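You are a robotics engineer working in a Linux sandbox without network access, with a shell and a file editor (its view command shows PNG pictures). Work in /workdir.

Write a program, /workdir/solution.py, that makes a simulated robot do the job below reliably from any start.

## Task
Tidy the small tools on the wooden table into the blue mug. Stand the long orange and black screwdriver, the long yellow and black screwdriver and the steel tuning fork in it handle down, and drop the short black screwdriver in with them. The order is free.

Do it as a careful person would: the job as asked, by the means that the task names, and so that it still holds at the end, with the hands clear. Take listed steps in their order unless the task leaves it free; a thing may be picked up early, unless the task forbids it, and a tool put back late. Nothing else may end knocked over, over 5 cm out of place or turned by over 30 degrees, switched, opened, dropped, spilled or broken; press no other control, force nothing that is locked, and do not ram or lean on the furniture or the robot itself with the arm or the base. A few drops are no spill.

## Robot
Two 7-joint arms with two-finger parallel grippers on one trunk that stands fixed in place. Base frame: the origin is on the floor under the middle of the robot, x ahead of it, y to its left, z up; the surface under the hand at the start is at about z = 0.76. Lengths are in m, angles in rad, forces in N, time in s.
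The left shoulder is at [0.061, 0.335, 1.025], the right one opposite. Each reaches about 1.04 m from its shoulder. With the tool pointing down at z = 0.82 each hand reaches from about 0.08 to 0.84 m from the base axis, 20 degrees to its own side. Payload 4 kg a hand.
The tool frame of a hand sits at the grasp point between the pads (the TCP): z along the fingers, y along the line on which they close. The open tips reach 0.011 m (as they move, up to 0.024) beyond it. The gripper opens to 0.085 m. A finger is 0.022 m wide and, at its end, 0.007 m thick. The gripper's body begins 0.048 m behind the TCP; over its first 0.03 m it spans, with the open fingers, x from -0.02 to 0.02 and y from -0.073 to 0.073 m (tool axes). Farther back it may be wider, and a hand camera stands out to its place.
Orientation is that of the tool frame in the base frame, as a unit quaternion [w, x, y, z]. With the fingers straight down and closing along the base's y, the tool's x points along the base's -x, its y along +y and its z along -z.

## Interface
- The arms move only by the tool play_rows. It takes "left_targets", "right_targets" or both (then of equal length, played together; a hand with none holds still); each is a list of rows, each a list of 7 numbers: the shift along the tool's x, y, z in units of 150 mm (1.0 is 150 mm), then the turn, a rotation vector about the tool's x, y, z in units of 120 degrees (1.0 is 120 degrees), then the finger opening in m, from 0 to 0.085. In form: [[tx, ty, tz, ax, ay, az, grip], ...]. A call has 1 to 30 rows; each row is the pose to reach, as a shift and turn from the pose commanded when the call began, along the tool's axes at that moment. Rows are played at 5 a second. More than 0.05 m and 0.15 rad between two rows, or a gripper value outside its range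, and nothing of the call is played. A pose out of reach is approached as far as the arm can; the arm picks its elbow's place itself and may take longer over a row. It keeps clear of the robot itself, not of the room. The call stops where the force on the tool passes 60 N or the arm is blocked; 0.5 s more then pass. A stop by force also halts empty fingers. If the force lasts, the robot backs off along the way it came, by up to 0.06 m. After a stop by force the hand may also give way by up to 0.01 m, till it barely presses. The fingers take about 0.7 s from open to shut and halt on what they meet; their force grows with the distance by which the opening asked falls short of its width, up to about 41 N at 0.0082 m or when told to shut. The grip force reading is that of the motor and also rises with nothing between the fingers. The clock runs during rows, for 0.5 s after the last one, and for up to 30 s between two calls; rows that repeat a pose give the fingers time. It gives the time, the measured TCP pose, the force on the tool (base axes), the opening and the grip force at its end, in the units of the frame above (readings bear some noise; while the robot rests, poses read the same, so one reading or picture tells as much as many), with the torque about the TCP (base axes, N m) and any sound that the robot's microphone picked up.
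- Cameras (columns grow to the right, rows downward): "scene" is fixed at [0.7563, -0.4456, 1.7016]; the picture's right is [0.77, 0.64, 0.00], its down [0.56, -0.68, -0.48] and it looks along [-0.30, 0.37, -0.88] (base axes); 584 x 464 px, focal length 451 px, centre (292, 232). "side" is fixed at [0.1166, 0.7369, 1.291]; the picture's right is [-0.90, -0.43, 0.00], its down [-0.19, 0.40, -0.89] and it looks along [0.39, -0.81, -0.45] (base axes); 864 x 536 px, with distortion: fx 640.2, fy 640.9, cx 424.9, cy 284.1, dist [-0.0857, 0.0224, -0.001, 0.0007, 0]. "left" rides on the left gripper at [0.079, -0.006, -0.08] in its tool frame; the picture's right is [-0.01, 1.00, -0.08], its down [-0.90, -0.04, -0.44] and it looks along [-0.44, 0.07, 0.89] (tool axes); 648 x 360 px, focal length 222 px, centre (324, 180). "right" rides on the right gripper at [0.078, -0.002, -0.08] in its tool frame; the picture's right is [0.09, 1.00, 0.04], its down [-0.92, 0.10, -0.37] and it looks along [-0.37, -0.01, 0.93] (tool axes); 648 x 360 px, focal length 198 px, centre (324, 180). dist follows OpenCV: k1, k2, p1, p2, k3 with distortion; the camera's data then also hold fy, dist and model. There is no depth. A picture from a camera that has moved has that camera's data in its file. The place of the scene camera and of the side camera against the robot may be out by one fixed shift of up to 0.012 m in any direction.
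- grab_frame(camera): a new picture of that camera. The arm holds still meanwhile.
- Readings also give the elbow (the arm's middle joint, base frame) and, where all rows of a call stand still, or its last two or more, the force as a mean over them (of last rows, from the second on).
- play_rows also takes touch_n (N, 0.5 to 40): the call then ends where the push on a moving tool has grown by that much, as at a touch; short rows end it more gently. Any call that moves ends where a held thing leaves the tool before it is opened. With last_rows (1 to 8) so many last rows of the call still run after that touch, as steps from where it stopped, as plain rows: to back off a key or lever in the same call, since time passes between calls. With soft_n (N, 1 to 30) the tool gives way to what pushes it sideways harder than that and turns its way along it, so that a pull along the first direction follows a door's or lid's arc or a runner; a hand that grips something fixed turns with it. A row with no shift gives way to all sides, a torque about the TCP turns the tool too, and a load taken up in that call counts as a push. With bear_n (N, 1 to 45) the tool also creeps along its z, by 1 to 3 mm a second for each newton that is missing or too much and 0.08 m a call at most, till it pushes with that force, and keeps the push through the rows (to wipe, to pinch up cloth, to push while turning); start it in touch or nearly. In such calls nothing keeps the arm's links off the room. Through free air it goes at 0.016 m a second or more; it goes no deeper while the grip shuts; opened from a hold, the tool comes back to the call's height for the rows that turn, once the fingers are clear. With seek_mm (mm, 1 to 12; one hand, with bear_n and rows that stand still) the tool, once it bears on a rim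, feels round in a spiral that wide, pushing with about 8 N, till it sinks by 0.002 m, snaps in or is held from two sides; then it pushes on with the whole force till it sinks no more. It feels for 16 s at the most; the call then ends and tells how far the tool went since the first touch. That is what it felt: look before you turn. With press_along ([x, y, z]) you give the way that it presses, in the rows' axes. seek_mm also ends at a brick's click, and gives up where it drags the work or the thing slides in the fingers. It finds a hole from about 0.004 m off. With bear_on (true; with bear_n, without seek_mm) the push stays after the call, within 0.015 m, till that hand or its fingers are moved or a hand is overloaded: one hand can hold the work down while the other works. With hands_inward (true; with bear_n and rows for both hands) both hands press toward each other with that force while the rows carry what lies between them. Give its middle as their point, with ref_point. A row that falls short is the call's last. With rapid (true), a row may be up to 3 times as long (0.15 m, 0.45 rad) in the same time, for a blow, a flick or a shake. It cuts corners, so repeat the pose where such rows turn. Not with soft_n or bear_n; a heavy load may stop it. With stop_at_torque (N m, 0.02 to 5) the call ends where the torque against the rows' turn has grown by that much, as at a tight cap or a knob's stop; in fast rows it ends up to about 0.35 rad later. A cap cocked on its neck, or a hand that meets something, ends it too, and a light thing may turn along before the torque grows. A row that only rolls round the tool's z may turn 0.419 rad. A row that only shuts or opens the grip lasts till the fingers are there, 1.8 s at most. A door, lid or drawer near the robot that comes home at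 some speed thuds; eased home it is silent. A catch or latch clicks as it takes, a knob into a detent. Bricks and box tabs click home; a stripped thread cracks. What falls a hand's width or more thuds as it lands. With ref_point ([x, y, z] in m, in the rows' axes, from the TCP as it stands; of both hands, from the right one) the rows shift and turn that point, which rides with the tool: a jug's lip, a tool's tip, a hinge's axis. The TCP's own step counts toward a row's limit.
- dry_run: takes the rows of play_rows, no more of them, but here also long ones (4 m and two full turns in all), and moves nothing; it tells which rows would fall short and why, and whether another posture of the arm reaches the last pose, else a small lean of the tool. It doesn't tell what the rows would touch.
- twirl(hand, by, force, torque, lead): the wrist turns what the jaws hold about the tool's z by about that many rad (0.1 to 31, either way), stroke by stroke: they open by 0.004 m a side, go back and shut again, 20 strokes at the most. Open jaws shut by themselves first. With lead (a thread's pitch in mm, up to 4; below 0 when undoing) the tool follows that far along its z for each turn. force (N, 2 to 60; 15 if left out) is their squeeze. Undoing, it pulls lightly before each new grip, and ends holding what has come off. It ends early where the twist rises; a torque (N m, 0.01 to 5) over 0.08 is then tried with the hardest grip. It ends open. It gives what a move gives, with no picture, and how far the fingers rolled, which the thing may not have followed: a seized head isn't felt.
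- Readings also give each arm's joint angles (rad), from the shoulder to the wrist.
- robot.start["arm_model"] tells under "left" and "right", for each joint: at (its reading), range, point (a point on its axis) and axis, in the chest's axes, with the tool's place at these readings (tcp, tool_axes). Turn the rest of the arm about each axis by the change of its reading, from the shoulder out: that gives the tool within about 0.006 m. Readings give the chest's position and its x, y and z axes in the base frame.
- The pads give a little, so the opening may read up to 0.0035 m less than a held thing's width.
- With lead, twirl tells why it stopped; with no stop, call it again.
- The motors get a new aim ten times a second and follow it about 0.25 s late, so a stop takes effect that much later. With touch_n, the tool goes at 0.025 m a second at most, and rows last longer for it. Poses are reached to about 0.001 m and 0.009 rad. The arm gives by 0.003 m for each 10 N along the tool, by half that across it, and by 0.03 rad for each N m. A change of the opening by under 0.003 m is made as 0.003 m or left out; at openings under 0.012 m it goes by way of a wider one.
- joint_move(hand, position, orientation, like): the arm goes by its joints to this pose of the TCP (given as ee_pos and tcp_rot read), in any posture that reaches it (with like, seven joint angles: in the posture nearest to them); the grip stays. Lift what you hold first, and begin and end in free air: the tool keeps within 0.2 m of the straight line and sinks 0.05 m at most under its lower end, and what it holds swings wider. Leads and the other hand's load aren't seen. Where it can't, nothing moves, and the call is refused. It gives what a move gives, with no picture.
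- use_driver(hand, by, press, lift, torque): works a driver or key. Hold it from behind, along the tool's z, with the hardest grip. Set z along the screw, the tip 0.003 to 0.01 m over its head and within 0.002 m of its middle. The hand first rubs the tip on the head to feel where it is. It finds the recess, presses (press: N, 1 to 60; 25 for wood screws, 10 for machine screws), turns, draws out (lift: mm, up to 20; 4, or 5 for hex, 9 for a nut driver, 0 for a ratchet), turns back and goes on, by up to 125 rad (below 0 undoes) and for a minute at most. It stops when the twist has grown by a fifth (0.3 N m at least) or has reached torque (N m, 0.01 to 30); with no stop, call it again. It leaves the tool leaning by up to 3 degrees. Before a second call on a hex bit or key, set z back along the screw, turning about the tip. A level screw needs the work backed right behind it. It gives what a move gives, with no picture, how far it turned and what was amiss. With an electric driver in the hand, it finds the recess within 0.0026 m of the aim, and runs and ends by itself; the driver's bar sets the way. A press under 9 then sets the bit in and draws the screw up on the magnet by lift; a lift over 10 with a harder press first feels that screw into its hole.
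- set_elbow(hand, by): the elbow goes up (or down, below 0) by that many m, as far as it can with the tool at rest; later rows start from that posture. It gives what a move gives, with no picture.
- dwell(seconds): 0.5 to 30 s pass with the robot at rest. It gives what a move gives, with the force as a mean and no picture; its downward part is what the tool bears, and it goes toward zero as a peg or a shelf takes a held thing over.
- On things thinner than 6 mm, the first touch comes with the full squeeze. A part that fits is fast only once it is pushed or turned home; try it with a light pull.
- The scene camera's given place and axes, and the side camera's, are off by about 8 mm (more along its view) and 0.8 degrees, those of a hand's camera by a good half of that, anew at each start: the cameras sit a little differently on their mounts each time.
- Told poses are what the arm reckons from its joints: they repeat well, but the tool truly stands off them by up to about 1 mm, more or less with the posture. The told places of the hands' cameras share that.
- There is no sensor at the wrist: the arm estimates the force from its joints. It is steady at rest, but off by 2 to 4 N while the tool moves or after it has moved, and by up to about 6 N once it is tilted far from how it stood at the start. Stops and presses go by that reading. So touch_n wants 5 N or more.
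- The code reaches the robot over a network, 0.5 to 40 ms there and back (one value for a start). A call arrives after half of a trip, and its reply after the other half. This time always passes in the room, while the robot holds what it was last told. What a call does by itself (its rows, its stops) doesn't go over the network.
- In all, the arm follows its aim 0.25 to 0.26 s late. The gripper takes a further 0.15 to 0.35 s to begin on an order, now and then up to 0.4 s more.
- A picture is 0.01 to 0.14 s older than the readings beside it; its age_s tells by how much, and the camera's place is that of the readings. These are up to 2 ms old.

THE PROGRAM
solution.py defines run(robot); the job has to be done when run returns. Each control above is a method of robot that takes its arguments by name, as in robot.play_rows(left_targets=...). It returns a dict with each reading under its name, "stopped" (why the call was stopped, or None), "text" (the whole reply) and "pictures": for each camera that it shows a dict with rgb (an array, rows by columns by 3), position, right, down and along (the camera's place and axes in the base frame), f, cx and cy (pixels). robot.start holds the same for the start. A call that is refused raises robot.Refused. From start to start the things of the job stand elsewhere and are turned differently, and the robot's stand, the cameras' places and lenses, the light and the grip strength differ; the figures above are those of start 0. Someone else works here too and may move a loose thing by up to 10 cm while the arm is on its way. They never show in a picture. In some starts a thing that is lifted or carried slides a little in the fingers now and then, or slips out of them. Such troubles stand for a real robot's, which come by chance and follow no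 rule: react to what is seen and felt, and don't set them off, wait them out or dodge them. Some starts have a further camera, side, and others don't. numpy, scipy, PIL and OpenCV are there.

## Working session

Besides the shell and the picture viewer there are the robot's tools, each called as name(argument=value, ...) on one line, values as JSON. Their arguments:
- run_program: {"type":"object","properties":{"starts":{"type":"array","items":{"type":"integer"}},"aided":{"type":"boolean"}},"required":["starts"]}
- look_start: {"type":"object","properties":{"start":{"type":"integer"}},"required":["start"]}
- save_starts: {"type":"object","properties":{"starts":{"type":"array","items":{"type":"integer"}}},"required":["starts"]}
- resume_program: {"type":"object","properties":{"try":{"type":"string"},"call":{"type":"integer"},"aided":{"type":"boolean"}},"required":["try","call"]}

Start 0 reads:
t: 0.0
left_ee_pos: [0.3559, 0.1222, 1.147]
left_tcp_rot: [0.0, 0.0, 1.0, 0.0]
left_contact_force: [0.0, 0.0, 0.0]
left_torque: [0.0, 0.0, 0.0]
left_width: 0.0851
left_finger_force: 0.1
left_joint angles: [0.244, 0.136, -0.433, 1.403, 0.058, 1.614, 2.47]
left_elbow: [0.114, 0.3231, 1.4421]
right_ee_pos: [0.432, -0.1579, 1.149]
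right_tcp_rot: [0.0, 0.0, 1.0, 0.0]
right_contact_force: [0.0, 0.0, 0.0]
right_torque: [0.0, 0.0, 0.0]
right_width: 0.0851
right_finger_force: 0.1
right_joint angles: [-0.07, 0.305, -0.735, 1.244, 0.202, 1.665, 2.52]
right_elbow: [0.182, -0.3449, 1.4271]
chest position: [0.0, 0.0, 1.0248]
chest axes: [[1.0, 0.0005, 0.0], [-0.0005, 1.0, 0.0], [0.0, 0.0, 1.0]]
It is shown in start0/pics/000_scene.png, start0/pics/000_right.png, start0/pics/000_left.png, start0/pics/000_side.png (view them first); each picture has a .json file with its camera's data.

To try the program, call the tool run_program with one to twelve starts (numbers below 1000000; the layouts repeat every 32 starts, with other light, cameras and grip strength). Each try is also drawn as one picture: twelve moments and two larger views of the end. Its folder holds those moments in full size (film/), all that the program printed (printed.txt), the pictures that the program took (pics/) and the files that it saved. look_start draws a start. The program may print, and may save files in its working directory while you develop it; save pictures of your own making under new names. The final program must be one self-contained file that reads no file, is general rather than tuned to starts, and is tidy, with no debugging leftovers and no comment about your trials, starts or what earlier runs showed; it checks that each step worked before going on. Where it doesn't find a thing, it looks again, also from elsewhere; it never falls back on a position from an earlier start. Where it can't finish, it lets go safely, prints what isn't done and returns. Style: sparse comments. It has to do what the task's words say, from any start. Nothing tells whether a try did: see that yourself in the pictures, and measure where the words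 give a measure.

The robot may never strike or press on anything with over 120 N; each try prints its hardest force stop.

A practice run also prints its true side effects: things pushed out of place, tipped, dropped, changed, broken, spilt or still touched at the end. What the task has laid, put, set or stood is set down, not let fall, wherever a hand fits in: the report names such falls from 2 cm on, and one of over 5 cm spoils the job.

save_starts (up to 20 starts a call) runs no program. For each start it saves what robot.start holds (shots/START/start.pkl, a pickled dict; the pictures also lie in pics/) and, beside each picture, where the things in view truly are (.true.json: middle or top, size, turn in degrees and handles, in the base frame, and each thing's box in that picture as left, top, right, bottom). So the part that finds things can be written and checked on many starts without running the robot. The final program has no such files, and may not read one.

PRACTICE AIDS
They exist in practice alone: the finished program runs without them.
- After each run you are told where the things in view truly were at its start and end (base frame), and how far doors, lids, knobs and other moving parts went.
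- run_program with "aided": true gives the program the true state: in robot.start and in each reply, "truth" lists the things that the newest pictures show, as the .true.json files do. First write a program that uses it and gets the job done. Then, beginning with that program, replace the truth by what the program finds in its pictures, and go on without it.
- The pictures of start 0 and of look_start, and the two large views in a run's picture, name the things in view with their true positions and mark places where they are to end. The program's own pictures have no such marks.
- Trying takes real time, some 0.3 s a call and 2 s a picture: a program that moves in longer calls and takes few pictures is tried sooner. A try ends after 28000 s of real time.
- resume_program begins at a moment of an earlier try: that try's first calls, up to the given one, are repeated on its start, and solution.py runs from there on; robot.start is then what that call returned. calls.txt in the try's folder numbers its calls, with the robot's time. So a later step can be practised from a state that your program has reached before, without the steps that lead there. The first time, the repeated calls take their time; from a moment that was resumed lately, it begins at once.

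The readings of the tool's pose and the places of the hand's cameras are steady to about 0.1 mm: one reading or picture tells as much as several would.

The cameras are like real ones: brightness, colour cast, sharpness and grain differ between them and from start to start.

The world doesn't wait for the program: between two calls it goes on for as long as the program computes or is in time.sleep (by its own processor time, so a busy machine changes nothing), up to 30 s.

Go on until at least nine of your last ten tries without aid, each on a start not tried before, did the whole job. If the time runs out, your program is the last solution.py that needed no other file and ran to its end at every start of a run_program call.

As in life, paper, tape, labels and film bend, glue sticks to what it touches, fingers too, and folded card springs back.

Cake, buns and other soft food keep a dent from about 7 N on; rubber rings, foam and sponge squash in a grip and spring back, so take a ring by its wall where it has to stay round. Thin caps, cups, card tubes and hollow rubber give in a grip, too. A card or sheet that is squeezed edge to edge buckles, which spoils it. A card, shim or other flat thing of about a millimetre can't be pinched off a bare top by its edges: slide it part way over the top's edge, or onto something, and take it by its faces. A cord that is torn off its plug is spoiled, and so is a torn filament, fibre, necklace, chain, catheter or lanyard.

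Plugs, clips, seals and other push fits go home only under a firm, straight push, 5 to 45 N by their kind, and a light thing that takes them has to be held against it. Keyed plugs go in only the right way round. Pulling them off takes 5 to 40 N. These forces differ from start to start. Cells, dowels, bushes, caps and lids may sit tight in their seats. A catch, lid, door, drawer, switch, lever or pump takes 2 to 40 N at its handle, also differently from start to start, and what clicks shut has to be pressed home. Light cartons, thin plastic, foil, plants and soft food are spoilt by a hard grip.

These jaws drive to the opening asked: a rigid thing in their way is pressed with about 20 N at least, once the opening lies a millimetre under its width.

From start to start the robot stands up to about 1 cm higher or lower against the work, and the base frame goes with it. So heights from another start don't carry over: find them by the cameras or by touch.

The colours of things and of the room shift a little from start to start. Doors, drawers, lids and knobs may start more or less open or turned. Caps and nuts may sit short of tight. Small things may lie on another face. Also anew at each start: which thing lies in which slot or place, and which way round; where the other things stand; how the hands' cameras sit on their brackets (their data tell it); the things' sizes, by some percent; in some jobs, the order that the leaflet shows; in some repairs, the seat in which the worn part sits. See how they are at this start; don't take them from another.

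```bash
cd /workdir; ls -laR . | head -50; cat start0/pics/*.json; nproc; free -g; python3 -V; pip list 2>/dev/null
```

```text
.:
total 16
drwxr-xr-x  4 agent agent 4096 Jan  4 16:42 .
drwxr-xr-x 22 root  root  4096 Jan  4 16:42 ..
drwxr-xr-x  2 agent agent 4096 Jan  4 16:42 pics
drwxr-xr-x  3 agent agent 4096 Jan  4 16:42 start0

./pics:
total 8
drwxr-xr-x 2 agent agent 4096 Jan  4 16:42 .
drwxr-xr-x 4 agent agent 4096 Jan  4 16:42 ..

./start0:
total 12
drwxr-xr-x 3 agent agent 4096 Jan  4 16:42 .
drwxr-xr-x 4 agent agent 4096 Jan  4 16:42 ..
drwxr-xr-x 2 agent agent 4096 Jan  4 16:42 pics

./start0/pics:
total 1816
drwxr-xr-x 2 agent agent   4096 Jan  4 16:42 .
drwxr-xr-x 3 agent agent   4096 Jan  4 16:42 ..
-rw-r--r-- 1 agent agent    197 Jan  1  1970 000_left.json
-rw-r--r-- 1 agent agent 351891 Jan  1  1970 000_left.png
-rw-r--r-- 1 agent agent    201 Jan  1  1970 000_right.json
-rw-r--r-- 1 agent agent 363573 Jan  1  1970 000_right.png
-rw-r--r-- 1 agent agent    196 Jan  1  1970 000_scene.json
-rw-r--r-- 1 agent agent 575664 Jan  1  1970 000_scene.png
-rw-r--r-- 1 agent agent    276 Jan  1  1970 000_side.json
-rw-r--r-- 1 agent agent 540115 Jan  1  1970 000_side.png
{"position": [0.2757, 0.1172, 1.2268], "right": [0.0064, 0.9968, 0.0796], "down": [0.8957, -0.041, 0.4427], "along": [0.4445, 0.0685, -0.8931], "f": 221.7, "cx": 324.0, "cy": 180.0, "age_s": 0.031}{"position": [0.3548, -0.1606, 1.2286], "right": [-0.0856, 0.9954, -0.0447], "down": [0.9239, 0.0961, 0.3702], "along": [0.3727, -0.0096, -0.9279], "f": 197.9, "cx": 324.0, "cy": 180.0, "age_s": 0.052}{"position": [0.7563, -0.4456, 1.7016], "right": [0.7674, 0.6412, 0.0], "down": [0.5639, -0.675, -0.4758], "along": [-0.305, 0.3651, -0.8796], "f": 450.8, "cx": 292.0, "cy": 232.0, "age_s": 0.072}{"position":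 [0.1166, 0.7369, 1.291], "right": [-0.9018, -0.4321, 0.0], "down": [-0.1928, 0.4024, -0.8949], "along": [0.3867, -0.8071, -0.4462], "f": 640.2, "cx": 424.9, "cy": 284.1, "fy": 640.9, "dist": [-0.0857, 0.0224, -0.001, 0.0007, 0], "model": "radial", "age_s": 0.094}2
               total        used        free      shared  buff/cache   available
Mem:               3           0           3           0           0           3
Swap:              0           0           0
Python 3.13.15
```

View /workdir/start0/pics/000_scene.png

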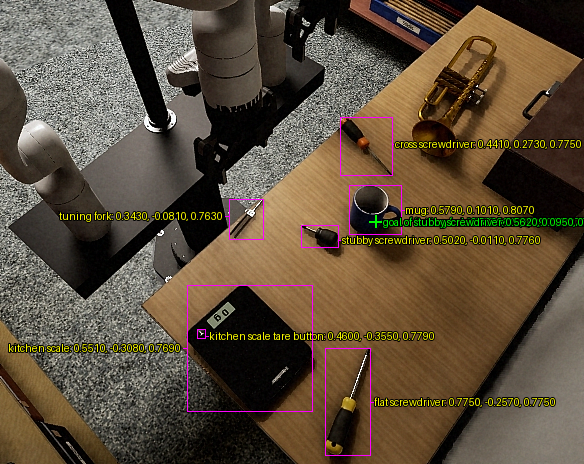

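View /workdir/start0/pics/000_right.png

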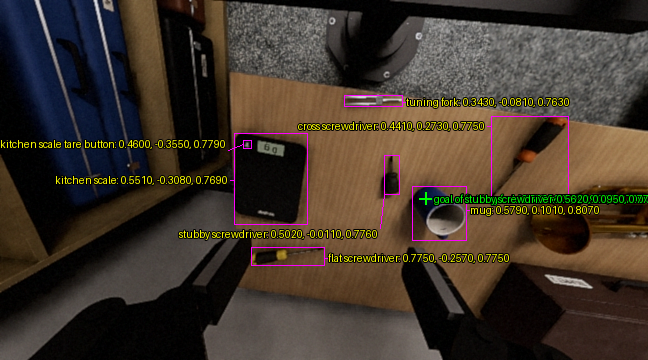

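View /workdir/start0/pics/000_left.png

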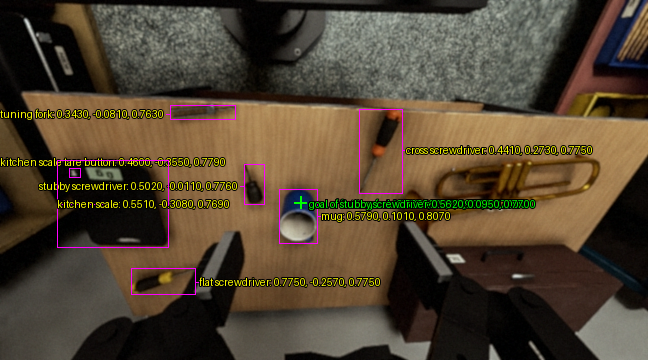

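View /workdir/start0/pics/000_side.png

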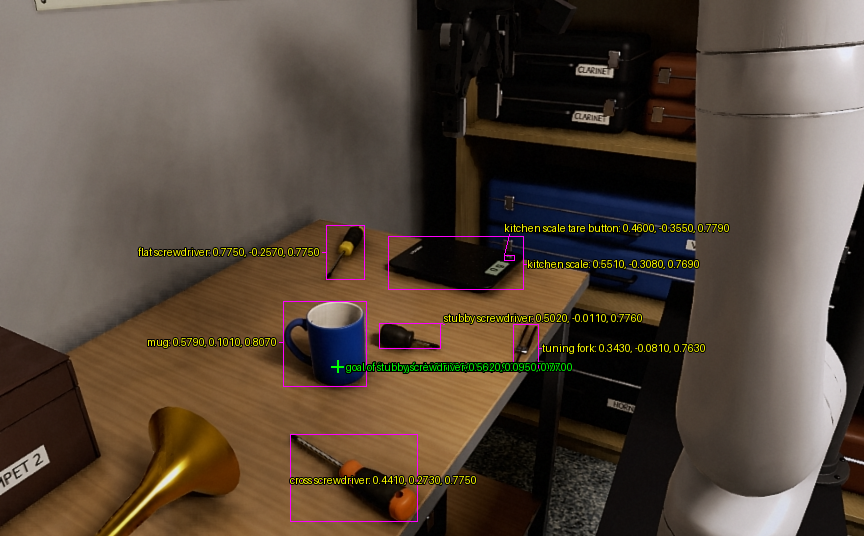

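save_starts(starts=[0,1,2,3,4,5,6,7,8,9,10,11,12,13,14,15,16,17,18,19])

```text
shots/0: start.pkl, pics/000_scene.true.json, pics/000_right.true.json, pics/000_left.true.json, pics/000_side.true.json
shots/1: start.pkl, pics/000_scene.true.json, pics/000_right.true.json, pics/000_left.true.json, pics/000_side.true.json
shots/2: start.pkl, pics/000_scene.true.json, pics/000_right.true.json, pics/000_left.true.json, pics/000_side.true.json
shots/3: start.pkl, pics/000_scene.true.json, pics/000_right.true.json, pics/000_left.true.json, pics/000_side.true.json
shots/4: start.pkl, pics/000_scene.true.json, pics/000_right.true.json, pics/000_left.true.json, pics/000_side.true.json
shots/5: start.pkl, pics/000_scene.true.json, pics/000_right.true.json, pics/000_left.true.json, pics/000_side.true.json
shots/6: start.pkl, pics/000_scene.true.json, pics/000_right.true.json, pics/000_left.true.json, pics/000_side.true.json
shots/7: start.pkl, pics/000_scene.true.json, pics/000_right.true.json, pics/000_left.true.json, pics/000_side.true.json
shots/8: start.pkl, pics/000_scene.true.json, pics/000_right.true.json, pics/000_left.true.json, pics/000_side.true.json
shots/9: start.pkl, pics/000_scene.true.json, pics/000_right.true.json, pics/000_left.true.json, pics/000_side.true.json
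shots/10: start.pkl, pics/000_scene.true.json, pics/000_right.true.json, pics/000_left.true.json, pics/000_side.true.json
shots/11: start.pkl, pics/000_scene.true.json, pics/000_right.true.json, pics/000_left.true.json, pics/000_side.true.json
shots/12: start.pkl, pics/000_scene.true.json, pics/000_right.true.json, pics/000_left.true.json, pics/000_side.true.json
shots/13: start.pkl, pics/000_scene.true.json, pics/000_right.true.json, pics/000_left.true.json, pics/000_side.true.json
shots/14: start.pkl, pics/000_scene.true.json, pics/000_right.true.json, pics/000_left.true.json, pics/000_side.true.json
shots/15: start.pkl, pics/000_scene.true.json, pics/000_right.true.json, pics/000_left.true.json, pics/000_side.true.json
shots/16: start.pkl, pics/000_scene.true.json, pics/000_right.true.json, pics/000_left.true.json, pics/000_side.true.json
shots/17: start.pkl, pics/000_scene.true.json, pics/000_right.true.json, pics/000_left.true.json, pics/000_side.true.json
shots/18: start.pkl, pics/000_scene.true.json, pics/000_right.true.json, pics/000_left.true.json, pics/000_side.true.json
shots/19: start.pkl, pics/000_scene.true.json, pics/000_right.true.json, pics/000_left.true.json, pics/000_side.true.json
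```

```bash
cd /workdir; ls shots/0/pics; cat shots/0/pics/000_scene.true.json; echo; python3 -c "
import pickle
s=pickle.load(open('shots/0/start.pkl','rb'))
for k,v in s.items():
    if k=='pictures':
        for c,p in v.items(): print(c,{a:(b if a!='rgb' else b.shape) for a,b in p.items()})
    else: print(k,':',v)
import cv2,scipy,numpy,PIL
print(cv2.__version__,scipy.__version__,numpy.__version__)
"; python3 -c "import sklearn"; python3 -c "import torch"; python3 -c "import mujoco"; python3 -c "import matplotlib"; which gcc cc g++
```

```text
000_left.json
000_left.png
000_left.true.json
000_right.json
000_right.png
000_right.true.json
000_scene.json
000_scene.png
000_scene.true.json
000_side.json
000_side.png
000_side.true.json
{"time_s": 0.0, "things": [{"name": "cross screwdriver", "centre": [0.441, 0.273, 0.775], "size": [0.204, 0.034, 0.031], "yaw": -16.0, "tilt": 0, "foot_top_z": [0.76, 0.79], "handles": [[0.387, 0.289, 0.775]], "box": [340, 117, 392, 175]}, {"name": "mug", "centre": [0.579, 0.101, 0.807], "size": [0.116, 0.078, 0.095], "yaw": 21.0, "tilt": 0, "foot_top_z": [0.76, 0.855], "handles": [[0.629, 0.121, 0.815]], "box": [349, 185, 401, 234]}, {"name": "flat screwdriver", "centre": [0.775, -0.257, 0.775], "size": [0.214, 0.034, 0.031], "yaw": 106.0, "tilt": 0, "foot_top_z": [0.76, 0.791], "handles": [[0.791, -0.315, 0.775]], "box": [325, 348, 370, 455]}, {"name": "tuning fork", "centre": [0.343, -0.081, 0.763], "size": [0.122, 0.02, 0.006], "yaw": -85.0, "tilt": 0, "foot_top_z": [0.76, 0.766], "box": [229, 199, 263, 239]}, {"name": "stubby screwdriver", "centre": [0.502, -0.011, 0.776], "size": [0.095, 0.036, 0.033], "yaw": -169.0, "tilt": 0, "foot_top_z": [0.76, 0.793], "handles": [[0.528, -0.006, 0.776]], "box": [301, 225, 338, 247]}, {"name": "kitchen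 scale tare button", "centre": [0.46, -0.355, 0.779], "handles": [[0.46, -0.355, 0.78]], "moves": "slides", "axis": [0.0, 0.0, -1.0], "now": -0.0, "shut_open": [0.0, 0.002], "box": [197, 329, 205, 338]}, {"name": "kitchen scale", "centre": [0.551, -0.308, 0.769], "size": [0.17, 0.22, 0.018], "yaw": -95.0, "tilt": 0, "foot_top_z": [0.76, 0.778], "box": [187, 285, 312, 411]}]}
stopped : None
text : t: 0.0
left_ee_pos: [0.3559, 0.1222, 1.147]
left_tcp_rot: [0.0, 0.0, 1.0, 0.0]
left_contact_force: [0.0, 0.0, 0.0]
left_torque: [0.0, 0.0, 0.0]
left_width: 0.0851
left_finger_force: 0.1
left_joint angles: [0.244, 0.136, -0.433, 1.403, 0.058, 1.614, 2.47]
left_elbow: [0.114, 0.3231, 1.4421]
right_ee_pos: [0.432, -0.1579, 1.149]
right_tcp_rot: [0.0, 0.0, 1.0, 0.0]
right_contact_force: [0.0, 0.0, 0.0]
right_torque: [0.0, 0.0, 0.0]
right_width: 0.0851
right_finger_force: 0.1
right_joint angles: [-0.07, 0.305, -0.735, 1.244, 0.202, 1.665, 2.52]
right_elbow: [0.182, -0.3449, 1.4271]
chest position: [0.0, 0.0, 1.0248]
chest axes: [[1.0, 0.0005, 0.0], [-0.0005, 1.0, 0.0], [0.0, 0.0, 1.0]]
t : 0.0
left_ee_pos : [0.3559, 0.1222, 1.147]
left_tcp_rot : [0.0, 0.0, 1.0, 0.0]
left_contact_force : [0.0, 0.0, 0.0]
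left_torque : [0.0, 0.0, 0.0]
left_width : 0.0851
left_finger_force : 0.1
left_joint angles : [0.244, 0.136, -0.433, 1.403, 0.058, 1.614, 2.47]
left_elbow : [0.114, 0.3231, 1.4421]
right_ee_pos : [0.432, -0.1579, 1.149]
right_tcp_rot : [0.0, 0.0, 1.0, 0.0]
right_contact_force : [0.0, 0.0, 0.0]
right_torque : [0.0, 0.0, 0.0]
right_width : 0.0851
right_finger_force : 0.1
right_joint angles : [-0.07, 0.305, -0.735, 1.244, 0.202, 1.665, 2.52]
right_elbow : [0.182, -0.3449, 1.4271]
chest position : [0.0, 0.0, 1.0248]
chest axes : [[1.0, 0.0005, 0.0], [-0.0005, 1.0, 0.0], [0.0, 0.0, 1.0]]
scene {'position': array([ 0.7563, -0.4456,  1.7016]), 'right': array([0.7674, 0.6412, 0.    ]), 'down': array([ 0.5639, -0.675 , -0.4758]), 'along': array([-0.305 ,  0.3651, -0.8796]), 'f': 450.8, 'cx': 292.0, 'cy': 232.0, 'age_s': 0.072, 'rgb': (464, 584, 3)}
right {'position': array([ 0.3548, -0.1606,  1.2286]), 'right': array([-0.0856,  0.9954, -0.0447]), 'down': array([0.9239, 0.0961, 0.3702]), 'along': array([ 0.3727, -0.0096, -0.9279]), 'f': 197.9, 'cx': 324.0, 'cy': 180.0, 'age_s': 0.052, 'rgb': (360, 648, 3)}
left {'position': array([0.2757, 0.1172, 1.2268]), 'right': array([0.0064, 0.9968, 0.0796]), 'down': array([ 0.8957, -0.041 ,  0.4427]), 'along': array([ 0.4445,  0.0685, -0.8931]), 'f': 221.7, 'cx': 324.0, 'cy': 180.0, 'age_s': 0.031, 'rgb': (360, 648, 3)}
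side {'position': array([0.1166, 0.7369, 1.291 ]), 'right': array([-0.9018, -0.4321,  0.    ]), 'down': array([-0.1928,  0.4024, -0.8949]), 'along': array([ 0.3867, -0.8071, -0.4462]), 'f': 640.2, 'cx': 424.9, 'cy': 284.1, 'fy': 640.9, 'dist': array([-0.0857,  0.0224, -0.001 ,  0.0007,  0.    ]), 'model': 'radial', 'age_s': 0.094, 'rgb': (536, 864, 3)}
arm_model : {'left': {'at': [0.244, 0.13526, -0.43319, 1.4029, 0.05707, 1.61495, 2.47051], 'range': [[-3.05433, 3.05433], [-2.19911, 2.19911], [-3.05433, 3.05433], [0.03491, 2.53073], [-3.05433, 3.05433], [-2.04204, 2.04204], [-3.05433, 3.05433]], 'point': [[0.06, 0.33, -0.1284], [0.0613, 0.3352, 0.0], [0.0904, 0.3345, 0.2085], [0.114, 0.3227, 0.4173], [0.273, 0.1883, 0.427], [0.3558, 0.1223, 0.4317], [0.3558, 0.1221, 0.2643]], 'axis': [[0.0, 0.0, -1.0], [0.2415, 0.9704, 0.0], [0.1309, -0.0326, 0.9909], [0.6229, 0.7803, -0.0566], [0.7823, -0.6212, 0.0448], [0.6219, 0.7831, 0.0003], [0.0007, -0.0002, -1.0]], 'slides': [False, False, False, False, False, False, False], 'tcp': [0.3559, 0.1221, 0.1222], 'tool_axes': [[-1.0, 0.0, -0.0007], [0.0, 1.0, -0.0002], [0.0007, -0.0002, -1.0]]}, 'right': {'at': [-0.07016, 0.30508, -0.73391, 1.24425, 0.20281, 1.66539, 2.52026], 'range': [[-3.05433, 3.05433], [-2.19911, 2.19911], [-3.05433, 3.05433], [0.03491, 2.53073], [-3.05433, 3.05433], [-2.04204, 2.04204], [-3.05433, 3.05433]], 'point': [[0.06, -0.33, -0.1284], [0.0596, -0.3354, 0.0], [0.1222, -0.3461, 0.2007], [0.1815, -0.3456, 0.4026], [0.3465, -0.2198, 0.4236], [0.4322, -0.1584, 0.4337], [0.4321, -0.1581, 0.2662]], 'axis': [[0.0, 0.0, 1.0], [0.07, 0.9975, 0.0], [-0.2996, 0.021, -0.9538], [-0.5853, 0.7854, 0.2012], [-0.8097, -0.5792, -0.0947], [-0.5818, 0.8133, 0.0006], [0.0001, -0.0006, 1.0]], 'slides': [False, False, False, False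, False, False, False], 'tcp': [0.4321, -0.158, 0.1242], 'tool_axes': [[-1.0, 0.0003, 0.0001], [0.0003, 1.0, 0.0006], [-0.0001, 0.0006, -1.0]]}}
4.12.0 1.16.1 2.3.5Traceback (most recent call last):
  File "<string>", line 1, in <module>
    import sklearn
ModuleNotFoundError: No module named 'sklearn'
Traceback (most recent call last):
  File "<string>", line 1, in <module>
    import torch
ModuleNotFoundError: No module named 'torch'
Traceback (most recent call last):
  File "<string>", line 1, in <module>
    import matplotlib
ModuleNotFoundError: No module named 'matplotlib'
which: no gcc in (/usr/local/sbin:/usr/local/bin:/usr/sbin:/usr/bin:/sbin:/bin)
which: no cc in (/usr/local/sbin:/usr/local/bin:/usr/sbin:/usr/bin:/sbin:/bin)
which: no g++ in (/usr/local/sbin:/usr/local/bin:/usr/sbin:/usr/bin:/sbin:/bin)
```

```bash
cd /workdir; mkdir -p dev; cat > dev/mont.py <<'E'
import sys,cv2,numpy as np
def mont(files,out,cols=3,scale=1.0,labels=None):
    ims=[cv2.imread(f) if isinstance(f,str) else f for f in files]
    ims=[cv2.resize(i,None,fx=scale,fy=scale,interpolation=cv2.INTER_AREA if scale<1 else cv2.INTER_CUBIC) for i in ims]
    h=max(i.shape[0] for i in ims);w=max(i.shape[1] for i in ims)
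    rows=(len(ims)+cols-1)//cols
    M=np.zeros((rows*h,cols*w,3),np.uint8)
    for k,i in enumerate(ims):
        i=i.copy()
        l=labels[k] if labels else (files[k][-30:] if isinstance(files[k],str) else str(k))
        cv2.putText(i,l,(3,14),0,0.45,(0,255,0),1)
        M[k//cols*h:k//cols*h+i.shape[0],k%cols*w:k%cols*w+i.shape[1]]=i
    cv2.imwrite(out,M)
if __name__=='__main__':
    mont(sys.argv[4:],sys.argv[1],int(sys.argv[2]),float(sys.argv[3]))
E
python3 dev/mont.py /tmp/a.jpg 3 1 shots/{1..9}/pics/000_scene.png; python3 dev/mont.py /tmp/b.jpg 3 1 shots/{10..18}/pics/000_scene.png
python3 - <<'E'
import json,glob,pickle
for s in range(20):
    T={}
    for f in glob.glob(f'shots/{s}/pics/*.true.json'):
        for t in json.load(open(f))['things']: T[t['name']]=t
    st=pickle.load(open(f'shots/{s}/start.pkl','rb'))
    print(s,st['left_ee_pos'],st['right_ee_pos'],[(c,p['rgb'].shape[:2],p['f'],'dist' in p) for c,p in st['pictures'].items()],st['pictures']['scene']['position'])
    for n in sorted(T):
        t=T[n]
        if 'size' in t: print('   ',n[:8],t['centre'],t.get('size'),t.get('yaw'),t.get('foot_top_z')[0],end=';')
    print()
E
```

```text
0 [0.3559, 0.1222, 1.147] [0.432, -0.1579, 1.149] [('scene', (464, 584), 450.8, False), ('right', (360, 648), 197.9, False), ('left', (360, 648), 221.7, False), ('side', (536, 864), 640.2, True)] [ 0.7563 -0.4456  1.7016]
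    cross sc [0.441, 0.273, 0.775] [0.204, 0.034, 0.031] -16.0 0.76;    flat scr [0.775, -0.257, 0.775] [0.214, 0.034, 0.031] 106.0 0.76;    kitchen  [0.551, -0.308, 0.769] [0.17, 0.22, 0.018] -95.0 0.76;    mug [0.579, 0.101, 0.807] [0.116, 0.078, 0.095] 21.0 0.76;    stubby s [0.502, -0.011, 0.776] [0.095, 0.036, 0.033] -169.0 0.76;    tuning f [0.343, -0.081, 0.763] [0.122, 0.02, 0.006] -85.0 0.76;
1 [0.4685, 0.2752, 1.0696] [0.4252, -0.1754, 1.121] [('scene', (464, 584), 589.7, False), ('right', (360, 648), 191.7, False), ('left', (360, 648), 220.9, False), ('side', (536, 864), 695.6, True)] [ 0.2164 -0.6048  1.5098]
    cross sc [0.516, 0.131, 0.77] [0.204, 0.034, 0.031] -160.0 0.755;    flat scr [0.828, -0.099, 0.771] [0.214, 0.034, 0.031] 66.0 0.755;    kitchen  [0.463, -0.193, 0.764] [0.17, 0.22, 0.018] -83.0 0.755;    mug [0.714, 0.154, 0.803] [0.116, 0.078, 0.095] 141.0 0.755;    stubby s [0.356, -0.057, 0.772] [0.095, 0.036, 0.033] -16.0 0.755;    trumpet [0.411, 0.481, 0.813] [0.449, 0.15, 0.12] -86.0 0.745;    tuning f [0.399, 0.043, 0.758] [0.122, 0.02, 0.006] -162.0 0.755;
2 [0.439, 0.136, 1.1089] [0.41, -0.2084, 1.1103] [('scene', (464, 584), 511.2, False), ('right', (360, 648), 193.1, False), ('left', (360, 648), 202.8, False), ('side', (536, 864), 673.5, True)] [0.6569 0.6654 1.4191]
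    cross sc [0.49, 0.159, 0.771] [0.204, 0.034, 0.031] 41.0 0.755;    flat scr [0.717, -0.155, 0.771] [0.214, 0.034, 0.031] 170.0 0.755;    kitchen  [0.603, -0.286, 0.764] [0.17, 0.22, 0.018] -90.0 0.755;    mug [0.827, -0.037, 0.803] [0.116, 0.078, 0.095] -135.0 0.755;    stubby s [0.526, -0.135, 0.772] [0.095, 0.036, 0.033] 100.0 0.755;    tuning f [0.587, 0.037, 0.758] [0.122, 0.02, 0.006] 168.0 0.755;
3 [0.4248, 0.1772, 1.1084] [0.4142, -0.1996, 1.0849] [('scene', (464, 584), 637.4, False), ('right', (360, 648), 235.5, False), ('left', (360, 648), 212.7, False), ('side', (536, 864), 681.5, True)] [0.3662 0.8331 1.8616]
    cross sc [0.366, 0.061, 0.773] [0.204, 0.034, 0.031] -17.0 0.757;    flat scr [0.743, -0.168, 0.773] [0.214, 0.034, 0.031] -43.0 0.757;    kitchen  [0.446, -0.323, 0.766] [0.17, 0.22, 0.018] -90.0 0.757;    mug [0.568, 0.096, 0.805] [0.116, 0.078, 0.095] -10.0 0.757;    stubby s [0.362, -0.102, 0.774] [0.095, 0.036, 0.033] 106.0 0.757;    trumpet [0.403, 0.605, 0.816] [0.449, 0.15, 0.12] -71.0 0.747;    tuning f [0.28, 0.18, 0.76] [0.122, 0.02, 0.006] 126.0 0.757;
4 [0.4361, 0.147, 1.1235] [0.396, -0.2345, 1.1688] [('scene', (464, 584), 553.3, False), ('right', (360, 648), 221.7, False), ('left', (360, 648), 224.1, False), ('side', (536, 864), 716.7, True)] [ 0.4218 -0.7264  1.4698]
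    cross sc [0.431, 0.151, 0.784] [0.204, 0.034, 0.031] 5.0 0.769;    flat scr [0.682, -0.191, 0.785] [0.214, 0.034, 0.031] 166.0 0.769;    kitchen  [0.45, -0.295, 0.778] [0.17, 0.22, 0.018] -39.0 0.769;    mug [0.639, -0.042, 0.817] [0.116, 0.078, 0.095] 45.0 0.769;    stubby s [0.344, -0.161, 0.786] [0.095, 0.036, 0.033] 169.0 0.769;    tuning f [0.327, -0.033, 0.772] [0.122, 0.02, 0.006] 141.0 0.769;
5 [0.3574, 0.116, 1.1596] [0.4113, -0.2055, 1.08] [('scene', (464, 584), 585.4, False), ('right', (360, 648), 202.6, False), ('left', (360, 648), 239.0, False), ('side', (536, 864), 709.6, True)] [ 0.6525 -0.5747  1.5942]
    cross sc [0.6, 0.118, 0.776] [0.204, 0.034, 0.031] -125.0 0.76;    flat scr [0.881, 0.038, 0.776] [0.214, 0.034, 0.031] 29.0 0.76;    kitchen  [0.57, -0.303, 0.769] [0.17, 0.22, 0.018] -90.0 0.76;    mug [0.84, -0.113, 0.808] [0.116, 0.078, 0.095] -28.0 0.76;    stubby s [0.523, -0.025, 0.777] [0.095, 0.036, 0.033] 156.0 0.76;    tuning f [0.534, -0.109, 0.763] [0.122, 0.02, 0.006] -171.0 0.76;
6 [0.3584, 0.1131, 1.174] [0.4282, -0.1668, 1.1188] [('scene', (464, 584), 541.3, False), ('right', (360, 648), 211.3, False), ('left', (360, 648), 218.4, False), ('side', (536, 864), 681.9, True)] [ 0.7976 -0.6099  1.4104]
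    cross sc [0.308, 0.162, 0.781] [0.204, 0.034, 0.031] -45.0 0.765;    flat scr [0.67, -0.16, 0.781] [0.214, 0.034, 0.031] -163.0 0.765;    kitchen  [0.424, -0.331, 0.774] [0.17, 0.22, 0.018] -66.0 0.765;    mug [0.573, 0.188, 0.813] [0.116, 0.078, 0.095] 90.0 0.765;    stubby s [0.486, -0.138, 0.782] [0.095, 0.036, 0.033] 102.0 0.765;    tuning f [0.362, -0.026, 0.768] [0.122, 0.02, 0.006] -127.0 0.765;
7 [0.441, 0.1283, 1.1158] [0.4128, -0.2026, 1.1155] [('scene', (464, 584), 515.8, False), ('right', (360, 648), 233.7, False), ('left', (360, 648), 210.2, False), ('side', (536, 864), 688.8, True)] [0.6209 0.7067 1.3953]
    cross sc [0.525, 0.153, 0.778] [0.204, 0.034, 0.031] 152.0 0.763;    flat scr [0.487, 0.035, 0.778] [0.214, 0.034, 0.031] 165.0 0.763;    kitchen  [0.388, -0.285, 0.772] [0.17, 0.22, 0.018] -87.0 0.763;    mug [0.718, 0.033, 0.81] [0.116, 0.078, 0.095] 142.0 0.763;    stubby s [0.222, -0.242, 0.779] [0.095, 0.036, 0.033] 73.0 0.763;    trumpet [0.448, 0.492, 0.821] [0.449, 0.15, 0.12] -104.0 0.752;    tuning f [0.222, 0.018, 0.766] [0.122, 0.02, 0.006] -95.0 0.763;
8 [0.3461, 0.1474, 1.1622] [0.4239, -0.1785, 1.0871] [('scene', (464, 584), 546.8, False), ('right', (360, 648), 199.6, False), ('left', (360, 648), 228.8, False), ('side', (536, 864), 716.7, True)] [0.6636 0.7377 1.4307]
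    cross sc [0.474, 0.234, 0.776] [0.204, 0.034, 0.031] 29.0 0.761;    flat scr [0.788, -0.176, 0.776] [0.214, 0.034, 0.031] 95.0 0.761;    kitchen  [0.456, -0.242, 0.77] [0.17, 0.22, 0.018] -140.0 0.761;    mug [0.792, 0.15, 0.808] [0.116, 0.078, 0.095] 45.0 0.761;    stubby s [0.524, -0.073, 0.777] [0.095, 0.036, 0.033] 146.0 0.761;    tuning f [0.368, 0.023, 0.764] [0.122, 0.02, 0.006] -8.0 0.761;
9 [0.401, 0.2245, 1.1128] [0.4318, -0.1582, 1.1143] [('scene', (464, 584), 463.3, False), ('right', (360, 648), 198.7, False), ('left', (360, 648), 224.9, False), ('side', (536, 864), 702.6, True)] [ 0.7881 -0.6274  1.5159]
    cross sc [0.614, 0.282, 0.776] [0.204, 0.034, 0.031] -142.0 0.761;    flat scr [0.747, -0.248, 0.776] [0.214, 0.034, 0.031] 64.0 0.761;    kitchen  [0.517, -0.188, 0.77] [0.17, 0.22, 0.018] -81.0 0.761;    mug [0.519, 0.096, 0.808] [0.116, 0.078, 0.095] 156.0 0.761;    stubby s [0.48, -0.019, 0.777] [0.095, 0.036, 0.033] -171.0 0.761;    trumpet [0.463, 0.617, 0.819] [0.449, 0.15, 0.12] -89.0 0.75;    tuning f [0.417, 0.239, 0.764] [0.122, 0.02, 0.006] 47.0 0.761;
10 [0.4249, 0.1767, 1.075] [0.4298, -0.1627, 1.1404] [('scene', (464, 584), 482.4, False), ('right', (360, 648), 226.5, False), ('left', (360, 648), 217.6, False), ('side', (536, 864), 695.6, True)] [ 0.6494 -0.6569  1.461 ]
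    cross sc [0.398, 0.163, 0.768] [0.204, 0.034, 0.031] 7.0 0.753;    flat scr [0.806, -0.079, 0.768] [0.214, 0.034, 0.031] 88.0 0.753;    kitchen  [0.468, -0.257, 0.762] [0.17, 0.22, 0.018] -94.0 0.753;    mug [0.704, 0.05, 0.8] [0.116, 0.078, 0.095] 56.0 0.753;    stubby s [0.306, 0.023, 0.769] [0.095, 0.036, 0.033] 159.0 0.753;    trumpet [0.505, 0.589, 0.811] [0.449, 0.15, 0.12] -89.0 0.742;    tuning f [0.284, -0.078, 0.756] [0.122, 0.02, 0.006] -37.0 0.753;
11 [0.4186, 0.1902, 1.1168] [0.411, -0.2064, 1.1667] [('scene', (464, 584), 637.4, False), ('right', (360, 648), 201.9, False), ('left', (360, 648), 227.8, False), ('side', (536, 864), 695.6, True)] [ 0.4278 -0.7568  1.9299]
    cross sc [0.744, 0.162, 0.781] [0.204, 0.034, 0.031] -117.0 0.765;    flat scr [0.728, -0.103, 0.781] [0.214, 0.034, 0.031] 6.0 0.765;    kitchen  [0.553, -0.294, 0.774] [0.17, 0.22, 0.018] -89.0 0.765;    mug [0.594, 0.167, 0.813] [0.116, 0.078, 0.095] 145.0 0.765;    stubby s [0.335, -0.096, 0.782] [0.095, 0.036, 0.033] 169.0 0.765;    trumpet [0.435, 0.574, 0.823] [0.449, 0.15, 0.12] -95.0 0.755;    tuning f [0.533, -0.026, 0.768] [0.122, 0.02, 0.006] -122.0 0.765;
12 [0.4312, 0.1589, 1.1364] [0.4022, -0.2232, 1.1645] [('scene', (464, 584), 551.6, False), ('right', (360, 648), 207.2, False), ('left', (360, 648), 204.1, False), ('side', (536, 864), 663.3, True)] [ 0.7643 -0.6099  1.495 ]
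    cross sc [0.386, 0.183, 0.778] [0.204, 0.034, 0.031] 89.0 0.763;    flat scr [0.804, -0.059, 0.778] [0.214, 0.034, 0.031] -178.0 0.763;    kitchen  [0.486, -0.365, 0.772] [0.17, 0.22, 0.018] -88.0 0.763;    mug [0.601, -0.069, 0.81] [0.116, 0.078, 0.095] -122.0 0.763;    stubby s [0.443, -0.138, 0.779] [0.095, 0.036, 0.033] -18.0 0.763;    trumpet [0.503, 0.347, 0.821] [0.449, 0.15, 0.12] -97.0 0.752;    tuning f [0.46, -0.05, 0.766] [0.122, 0.02, 0.006] -152.0 0.763;
13 [0.423, 0.1797, 1.1208] [0.4227, -0.1814, 1.1035] [('scene', (464, 584), 489.4, False), ('right', (360, 648), 227.2, False), ('left', (360, 648), 202.3, False), ('side', (536, 864), 702.6, True)] [ 0.7461 -0.653   1.6014]
    cross sc [0.503, 0.18, 0.779] [0.204, 0.034, 0.031] -172.0 0.763;    flat scr [0.886, -0.206, 0.779] [0.214, 0.034, 0.031] -89.0 0.763;    kitchen  [0.664, -0.31, 0.772] [0.17, 0.22, 0.018] -83.0 0.763;    mug [0.644, 0.054, 0.811] [0.116, 0.078, 0.095] 34.0 0.763;    stubby s [0.728, -0.114, 0.78] [0.095, 0.036, 0.033] -45.0 0.763;    trumpet [0.385, 0.513, 0.821] [0.449, 0.15, 0.12] -62.0 0.753;    tuning f [0.449, -0.145, 0.766] [0.122, 0.02, 0.006] -122.0 0.763;
14 [0.4798, 0.4034, 1.097] [0.4442, -0.1186, 1.0826] [('scene', (464, 584), 479.7, False), ('right', (360, 648), 220.1, False), ('left', (360, 648), 194.6, False), ('side', (536, 864), 687.7, True)] [ 0.8112 -0.5681  1.4193]
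    cross sc [0.285, 0.276, 0.782] [0.204, 0.034, 0.031] 101.0 0.767;    flat scr [0.723, -0.083, 0.782] [0.214, 0.034, 0.031] 12.0 0.767;    kitchen  [0.447, -0.096, 0.776] [0.17, 0.22, 0.018] -85.0 0.767;    mug [0.725, 0.315, 0.814] [0.116, 0.078, 0.095] 69.0 0.767;    stubby s [0.285, -0.071, 0.783] [0.095, 0.036, 0.033] 70.0 0.767;    trumpet [0.365, 0.586, 0.825] [0.449, 0.15, 0.12] -77.0 0.756;    trumpet  [0.645, 0.678, 0.819] [0.54, 0.244, 0.105] -85.0 0.767;    tuning f [0.547, 0.126, 0.77] [0.122, 0.02, 0.006] 25.0 0.767;
15 [0.3424, 0.1556, 1.1731] [0.4221, -0.1825, 1.1271] [('scene', (464, 584), 610.9, False), ('right', (360, 648), 237.3, False), ('left', (360, 648), 227.2, False), ('side', (536, 864), 688.8, True)] [0.7259 0.6087 1.5915]
    cross sc [0.59, 0.194, 0.773] [0.204, 0.034, 0.031] 122.0 0.757;    flat scr [0.732, -0.219, 0.773] [0.214, 0.034, 0.031] 178.0 0.757;    kitchen  [0.489, -0.323, 0.766] [0.17, 0.22, 0.018] -90.0 0.757;    mug [0.702, -0.054, 0.805] [0.116, 0.078, 0.095] -54.0 0.757;    stubby s [0.462, -0.022, 0.774] [0.095, 0.036, 0.033] -67.0 0.757;    tuning f [0.4, 0.112, 0.76] [0.122, 0.02, 0.006] 180.0 0.757;
16 [0.4057, 0.216, 1.1537] [0.4389, -0.1373, 1.1271] [('scene', (464, 584), 584.5, False), ('right', (360, 648), 214.2, False), ('left', (360, 648), 205.1, False), ('side', (536, 864), 688.8, True)] [0.5223 0.676  1.5656]
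    cross sc [0.717, -0.263, 0.765] [0.204, 0.034, 0.031] -12.0 0.75;    flat scr [0.484, 0.266, 0.765] [0.214, 0.034, 0.031] 2.0 0.75;    kitchen  [0.442, -0.256, 0.759] [0.17, 0.22, 0.018] -80.0 0.75;    mug [0.656, 0.075, 0.797] [0.116, 0.078, 0.095] 66.0 0.75;    stubby s [0.294, 0.064, 0.766] [0.095, 0.036, 0.033] -78.0 0.75;    tuning f [0.479, 0.085, 0.753] [0.122, 0.02, 0.006] 56.0 0.75;
17 [0.4301, 0.1627, 1.1028] [0.3627, -0.0994, 1.1427] [('scene', (464, 584), 525.3, False), ('right', (360, 648), 225.6, False), ('left', (360, 648), 207.9, False), ('side', (536, 864), 662.2, True)] [ 0.6495 -0.6106  1.4833]
    cross sc [0.365, 0.171, 0.766] [0.204, 0.034, 0.031] -180.0 0.751;    flat scr [0.658, -0.18, 0.766] [0.214, 0.034, 0.031] 65.0 0.751;    kitchen  [0.385, -0.226, 0.76] [0.17, 0.22, 0.018] -92.0 0.751;    mug [0.608, 0.048, 0.798] [0.116, 0.078, 0.095] -89.0 0.751;    stubby s [0.346, -0.014, 0.767] [0.095, 0.036, 0.033] -27.0 0.751;    trumpet [0.403, 0.496, 0.809] [0.449, 0.15, 0.12] -104.0 0.74;    tuning f [0.282, 0.105, 0.754] [0.122, 0.02, 0.006] -4.0 0.751;
18 [0.4301, 0.1637, 1.1441] [0.4231, -0.1803, 1.1545] [('scene', (464, 584), 448.5, False), ('right', (360, 648), 215.4, False), ('left', (360, 648), 233.8, False), ('side', (536, 864), 657.7, True)] [ 0.819  -0.5173  1.5949]
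    cross sc [0.586, 0.232, 0.773] [0.204, 0.034, 0.031] -23.0 0.757;    flat scr [0.822, -0.213, 0.773] [0.214, 0.034, 0.031] -51.0 0.757;    kitchen  [0.544, -0.319, 0.766] [0.17, 0.22, 0.018] -88.0 0.757;    mug [0.746, 0.118, 0.805] [0.116, 0.078, 0.095] 14.0 0.757;    stubby s [0.618, -0.129, 0.774] [0.095, 0.036, 0.033] -74.0 0.757;    tuning f [0.448, -0.039, 0.76] [0.122, 0.02, 0.006] -140.0 0.757;
19 [0.4969, 0.2893, 1.0671] [0.4361, -0.1463, 1.1083] [('scene', (464, 584), 520.0, False), ('right', (360, 648), 215.0, False), ('left', (360, 648), 233.9, False), ('side', (536, 864), 731.1, True)] [0.529  0.77   1.4531]
    cross sc [0.618, 0.271, 0.77] [0.204, 0.034, 0.031] -106.0 0.755;    flat scr [0.831, -0.271, 0.771] [0.214, 0.034, 0.031] 118.0 0.755;    kitchen  [0.578, -0.178, 0.764] [0.17, 0.22, 0.018] -96.0 0.755;    mug [0.76, 0.064, 0.803] [0.116, 0.078, 0.095] 174.0 0.755;    stubby s [0.439, 0.12, 0.772] [0.095, 0.036, 0.033] 122.0 0.755;    trumpet [0.546, 0.687, 0.813] [0.449, 0.15, 0.12] -88.0 0.745;    tuning f [0.45, 0.3, 0.758] [0.122, 0.02, 0.006] 93.0 0.755;
```

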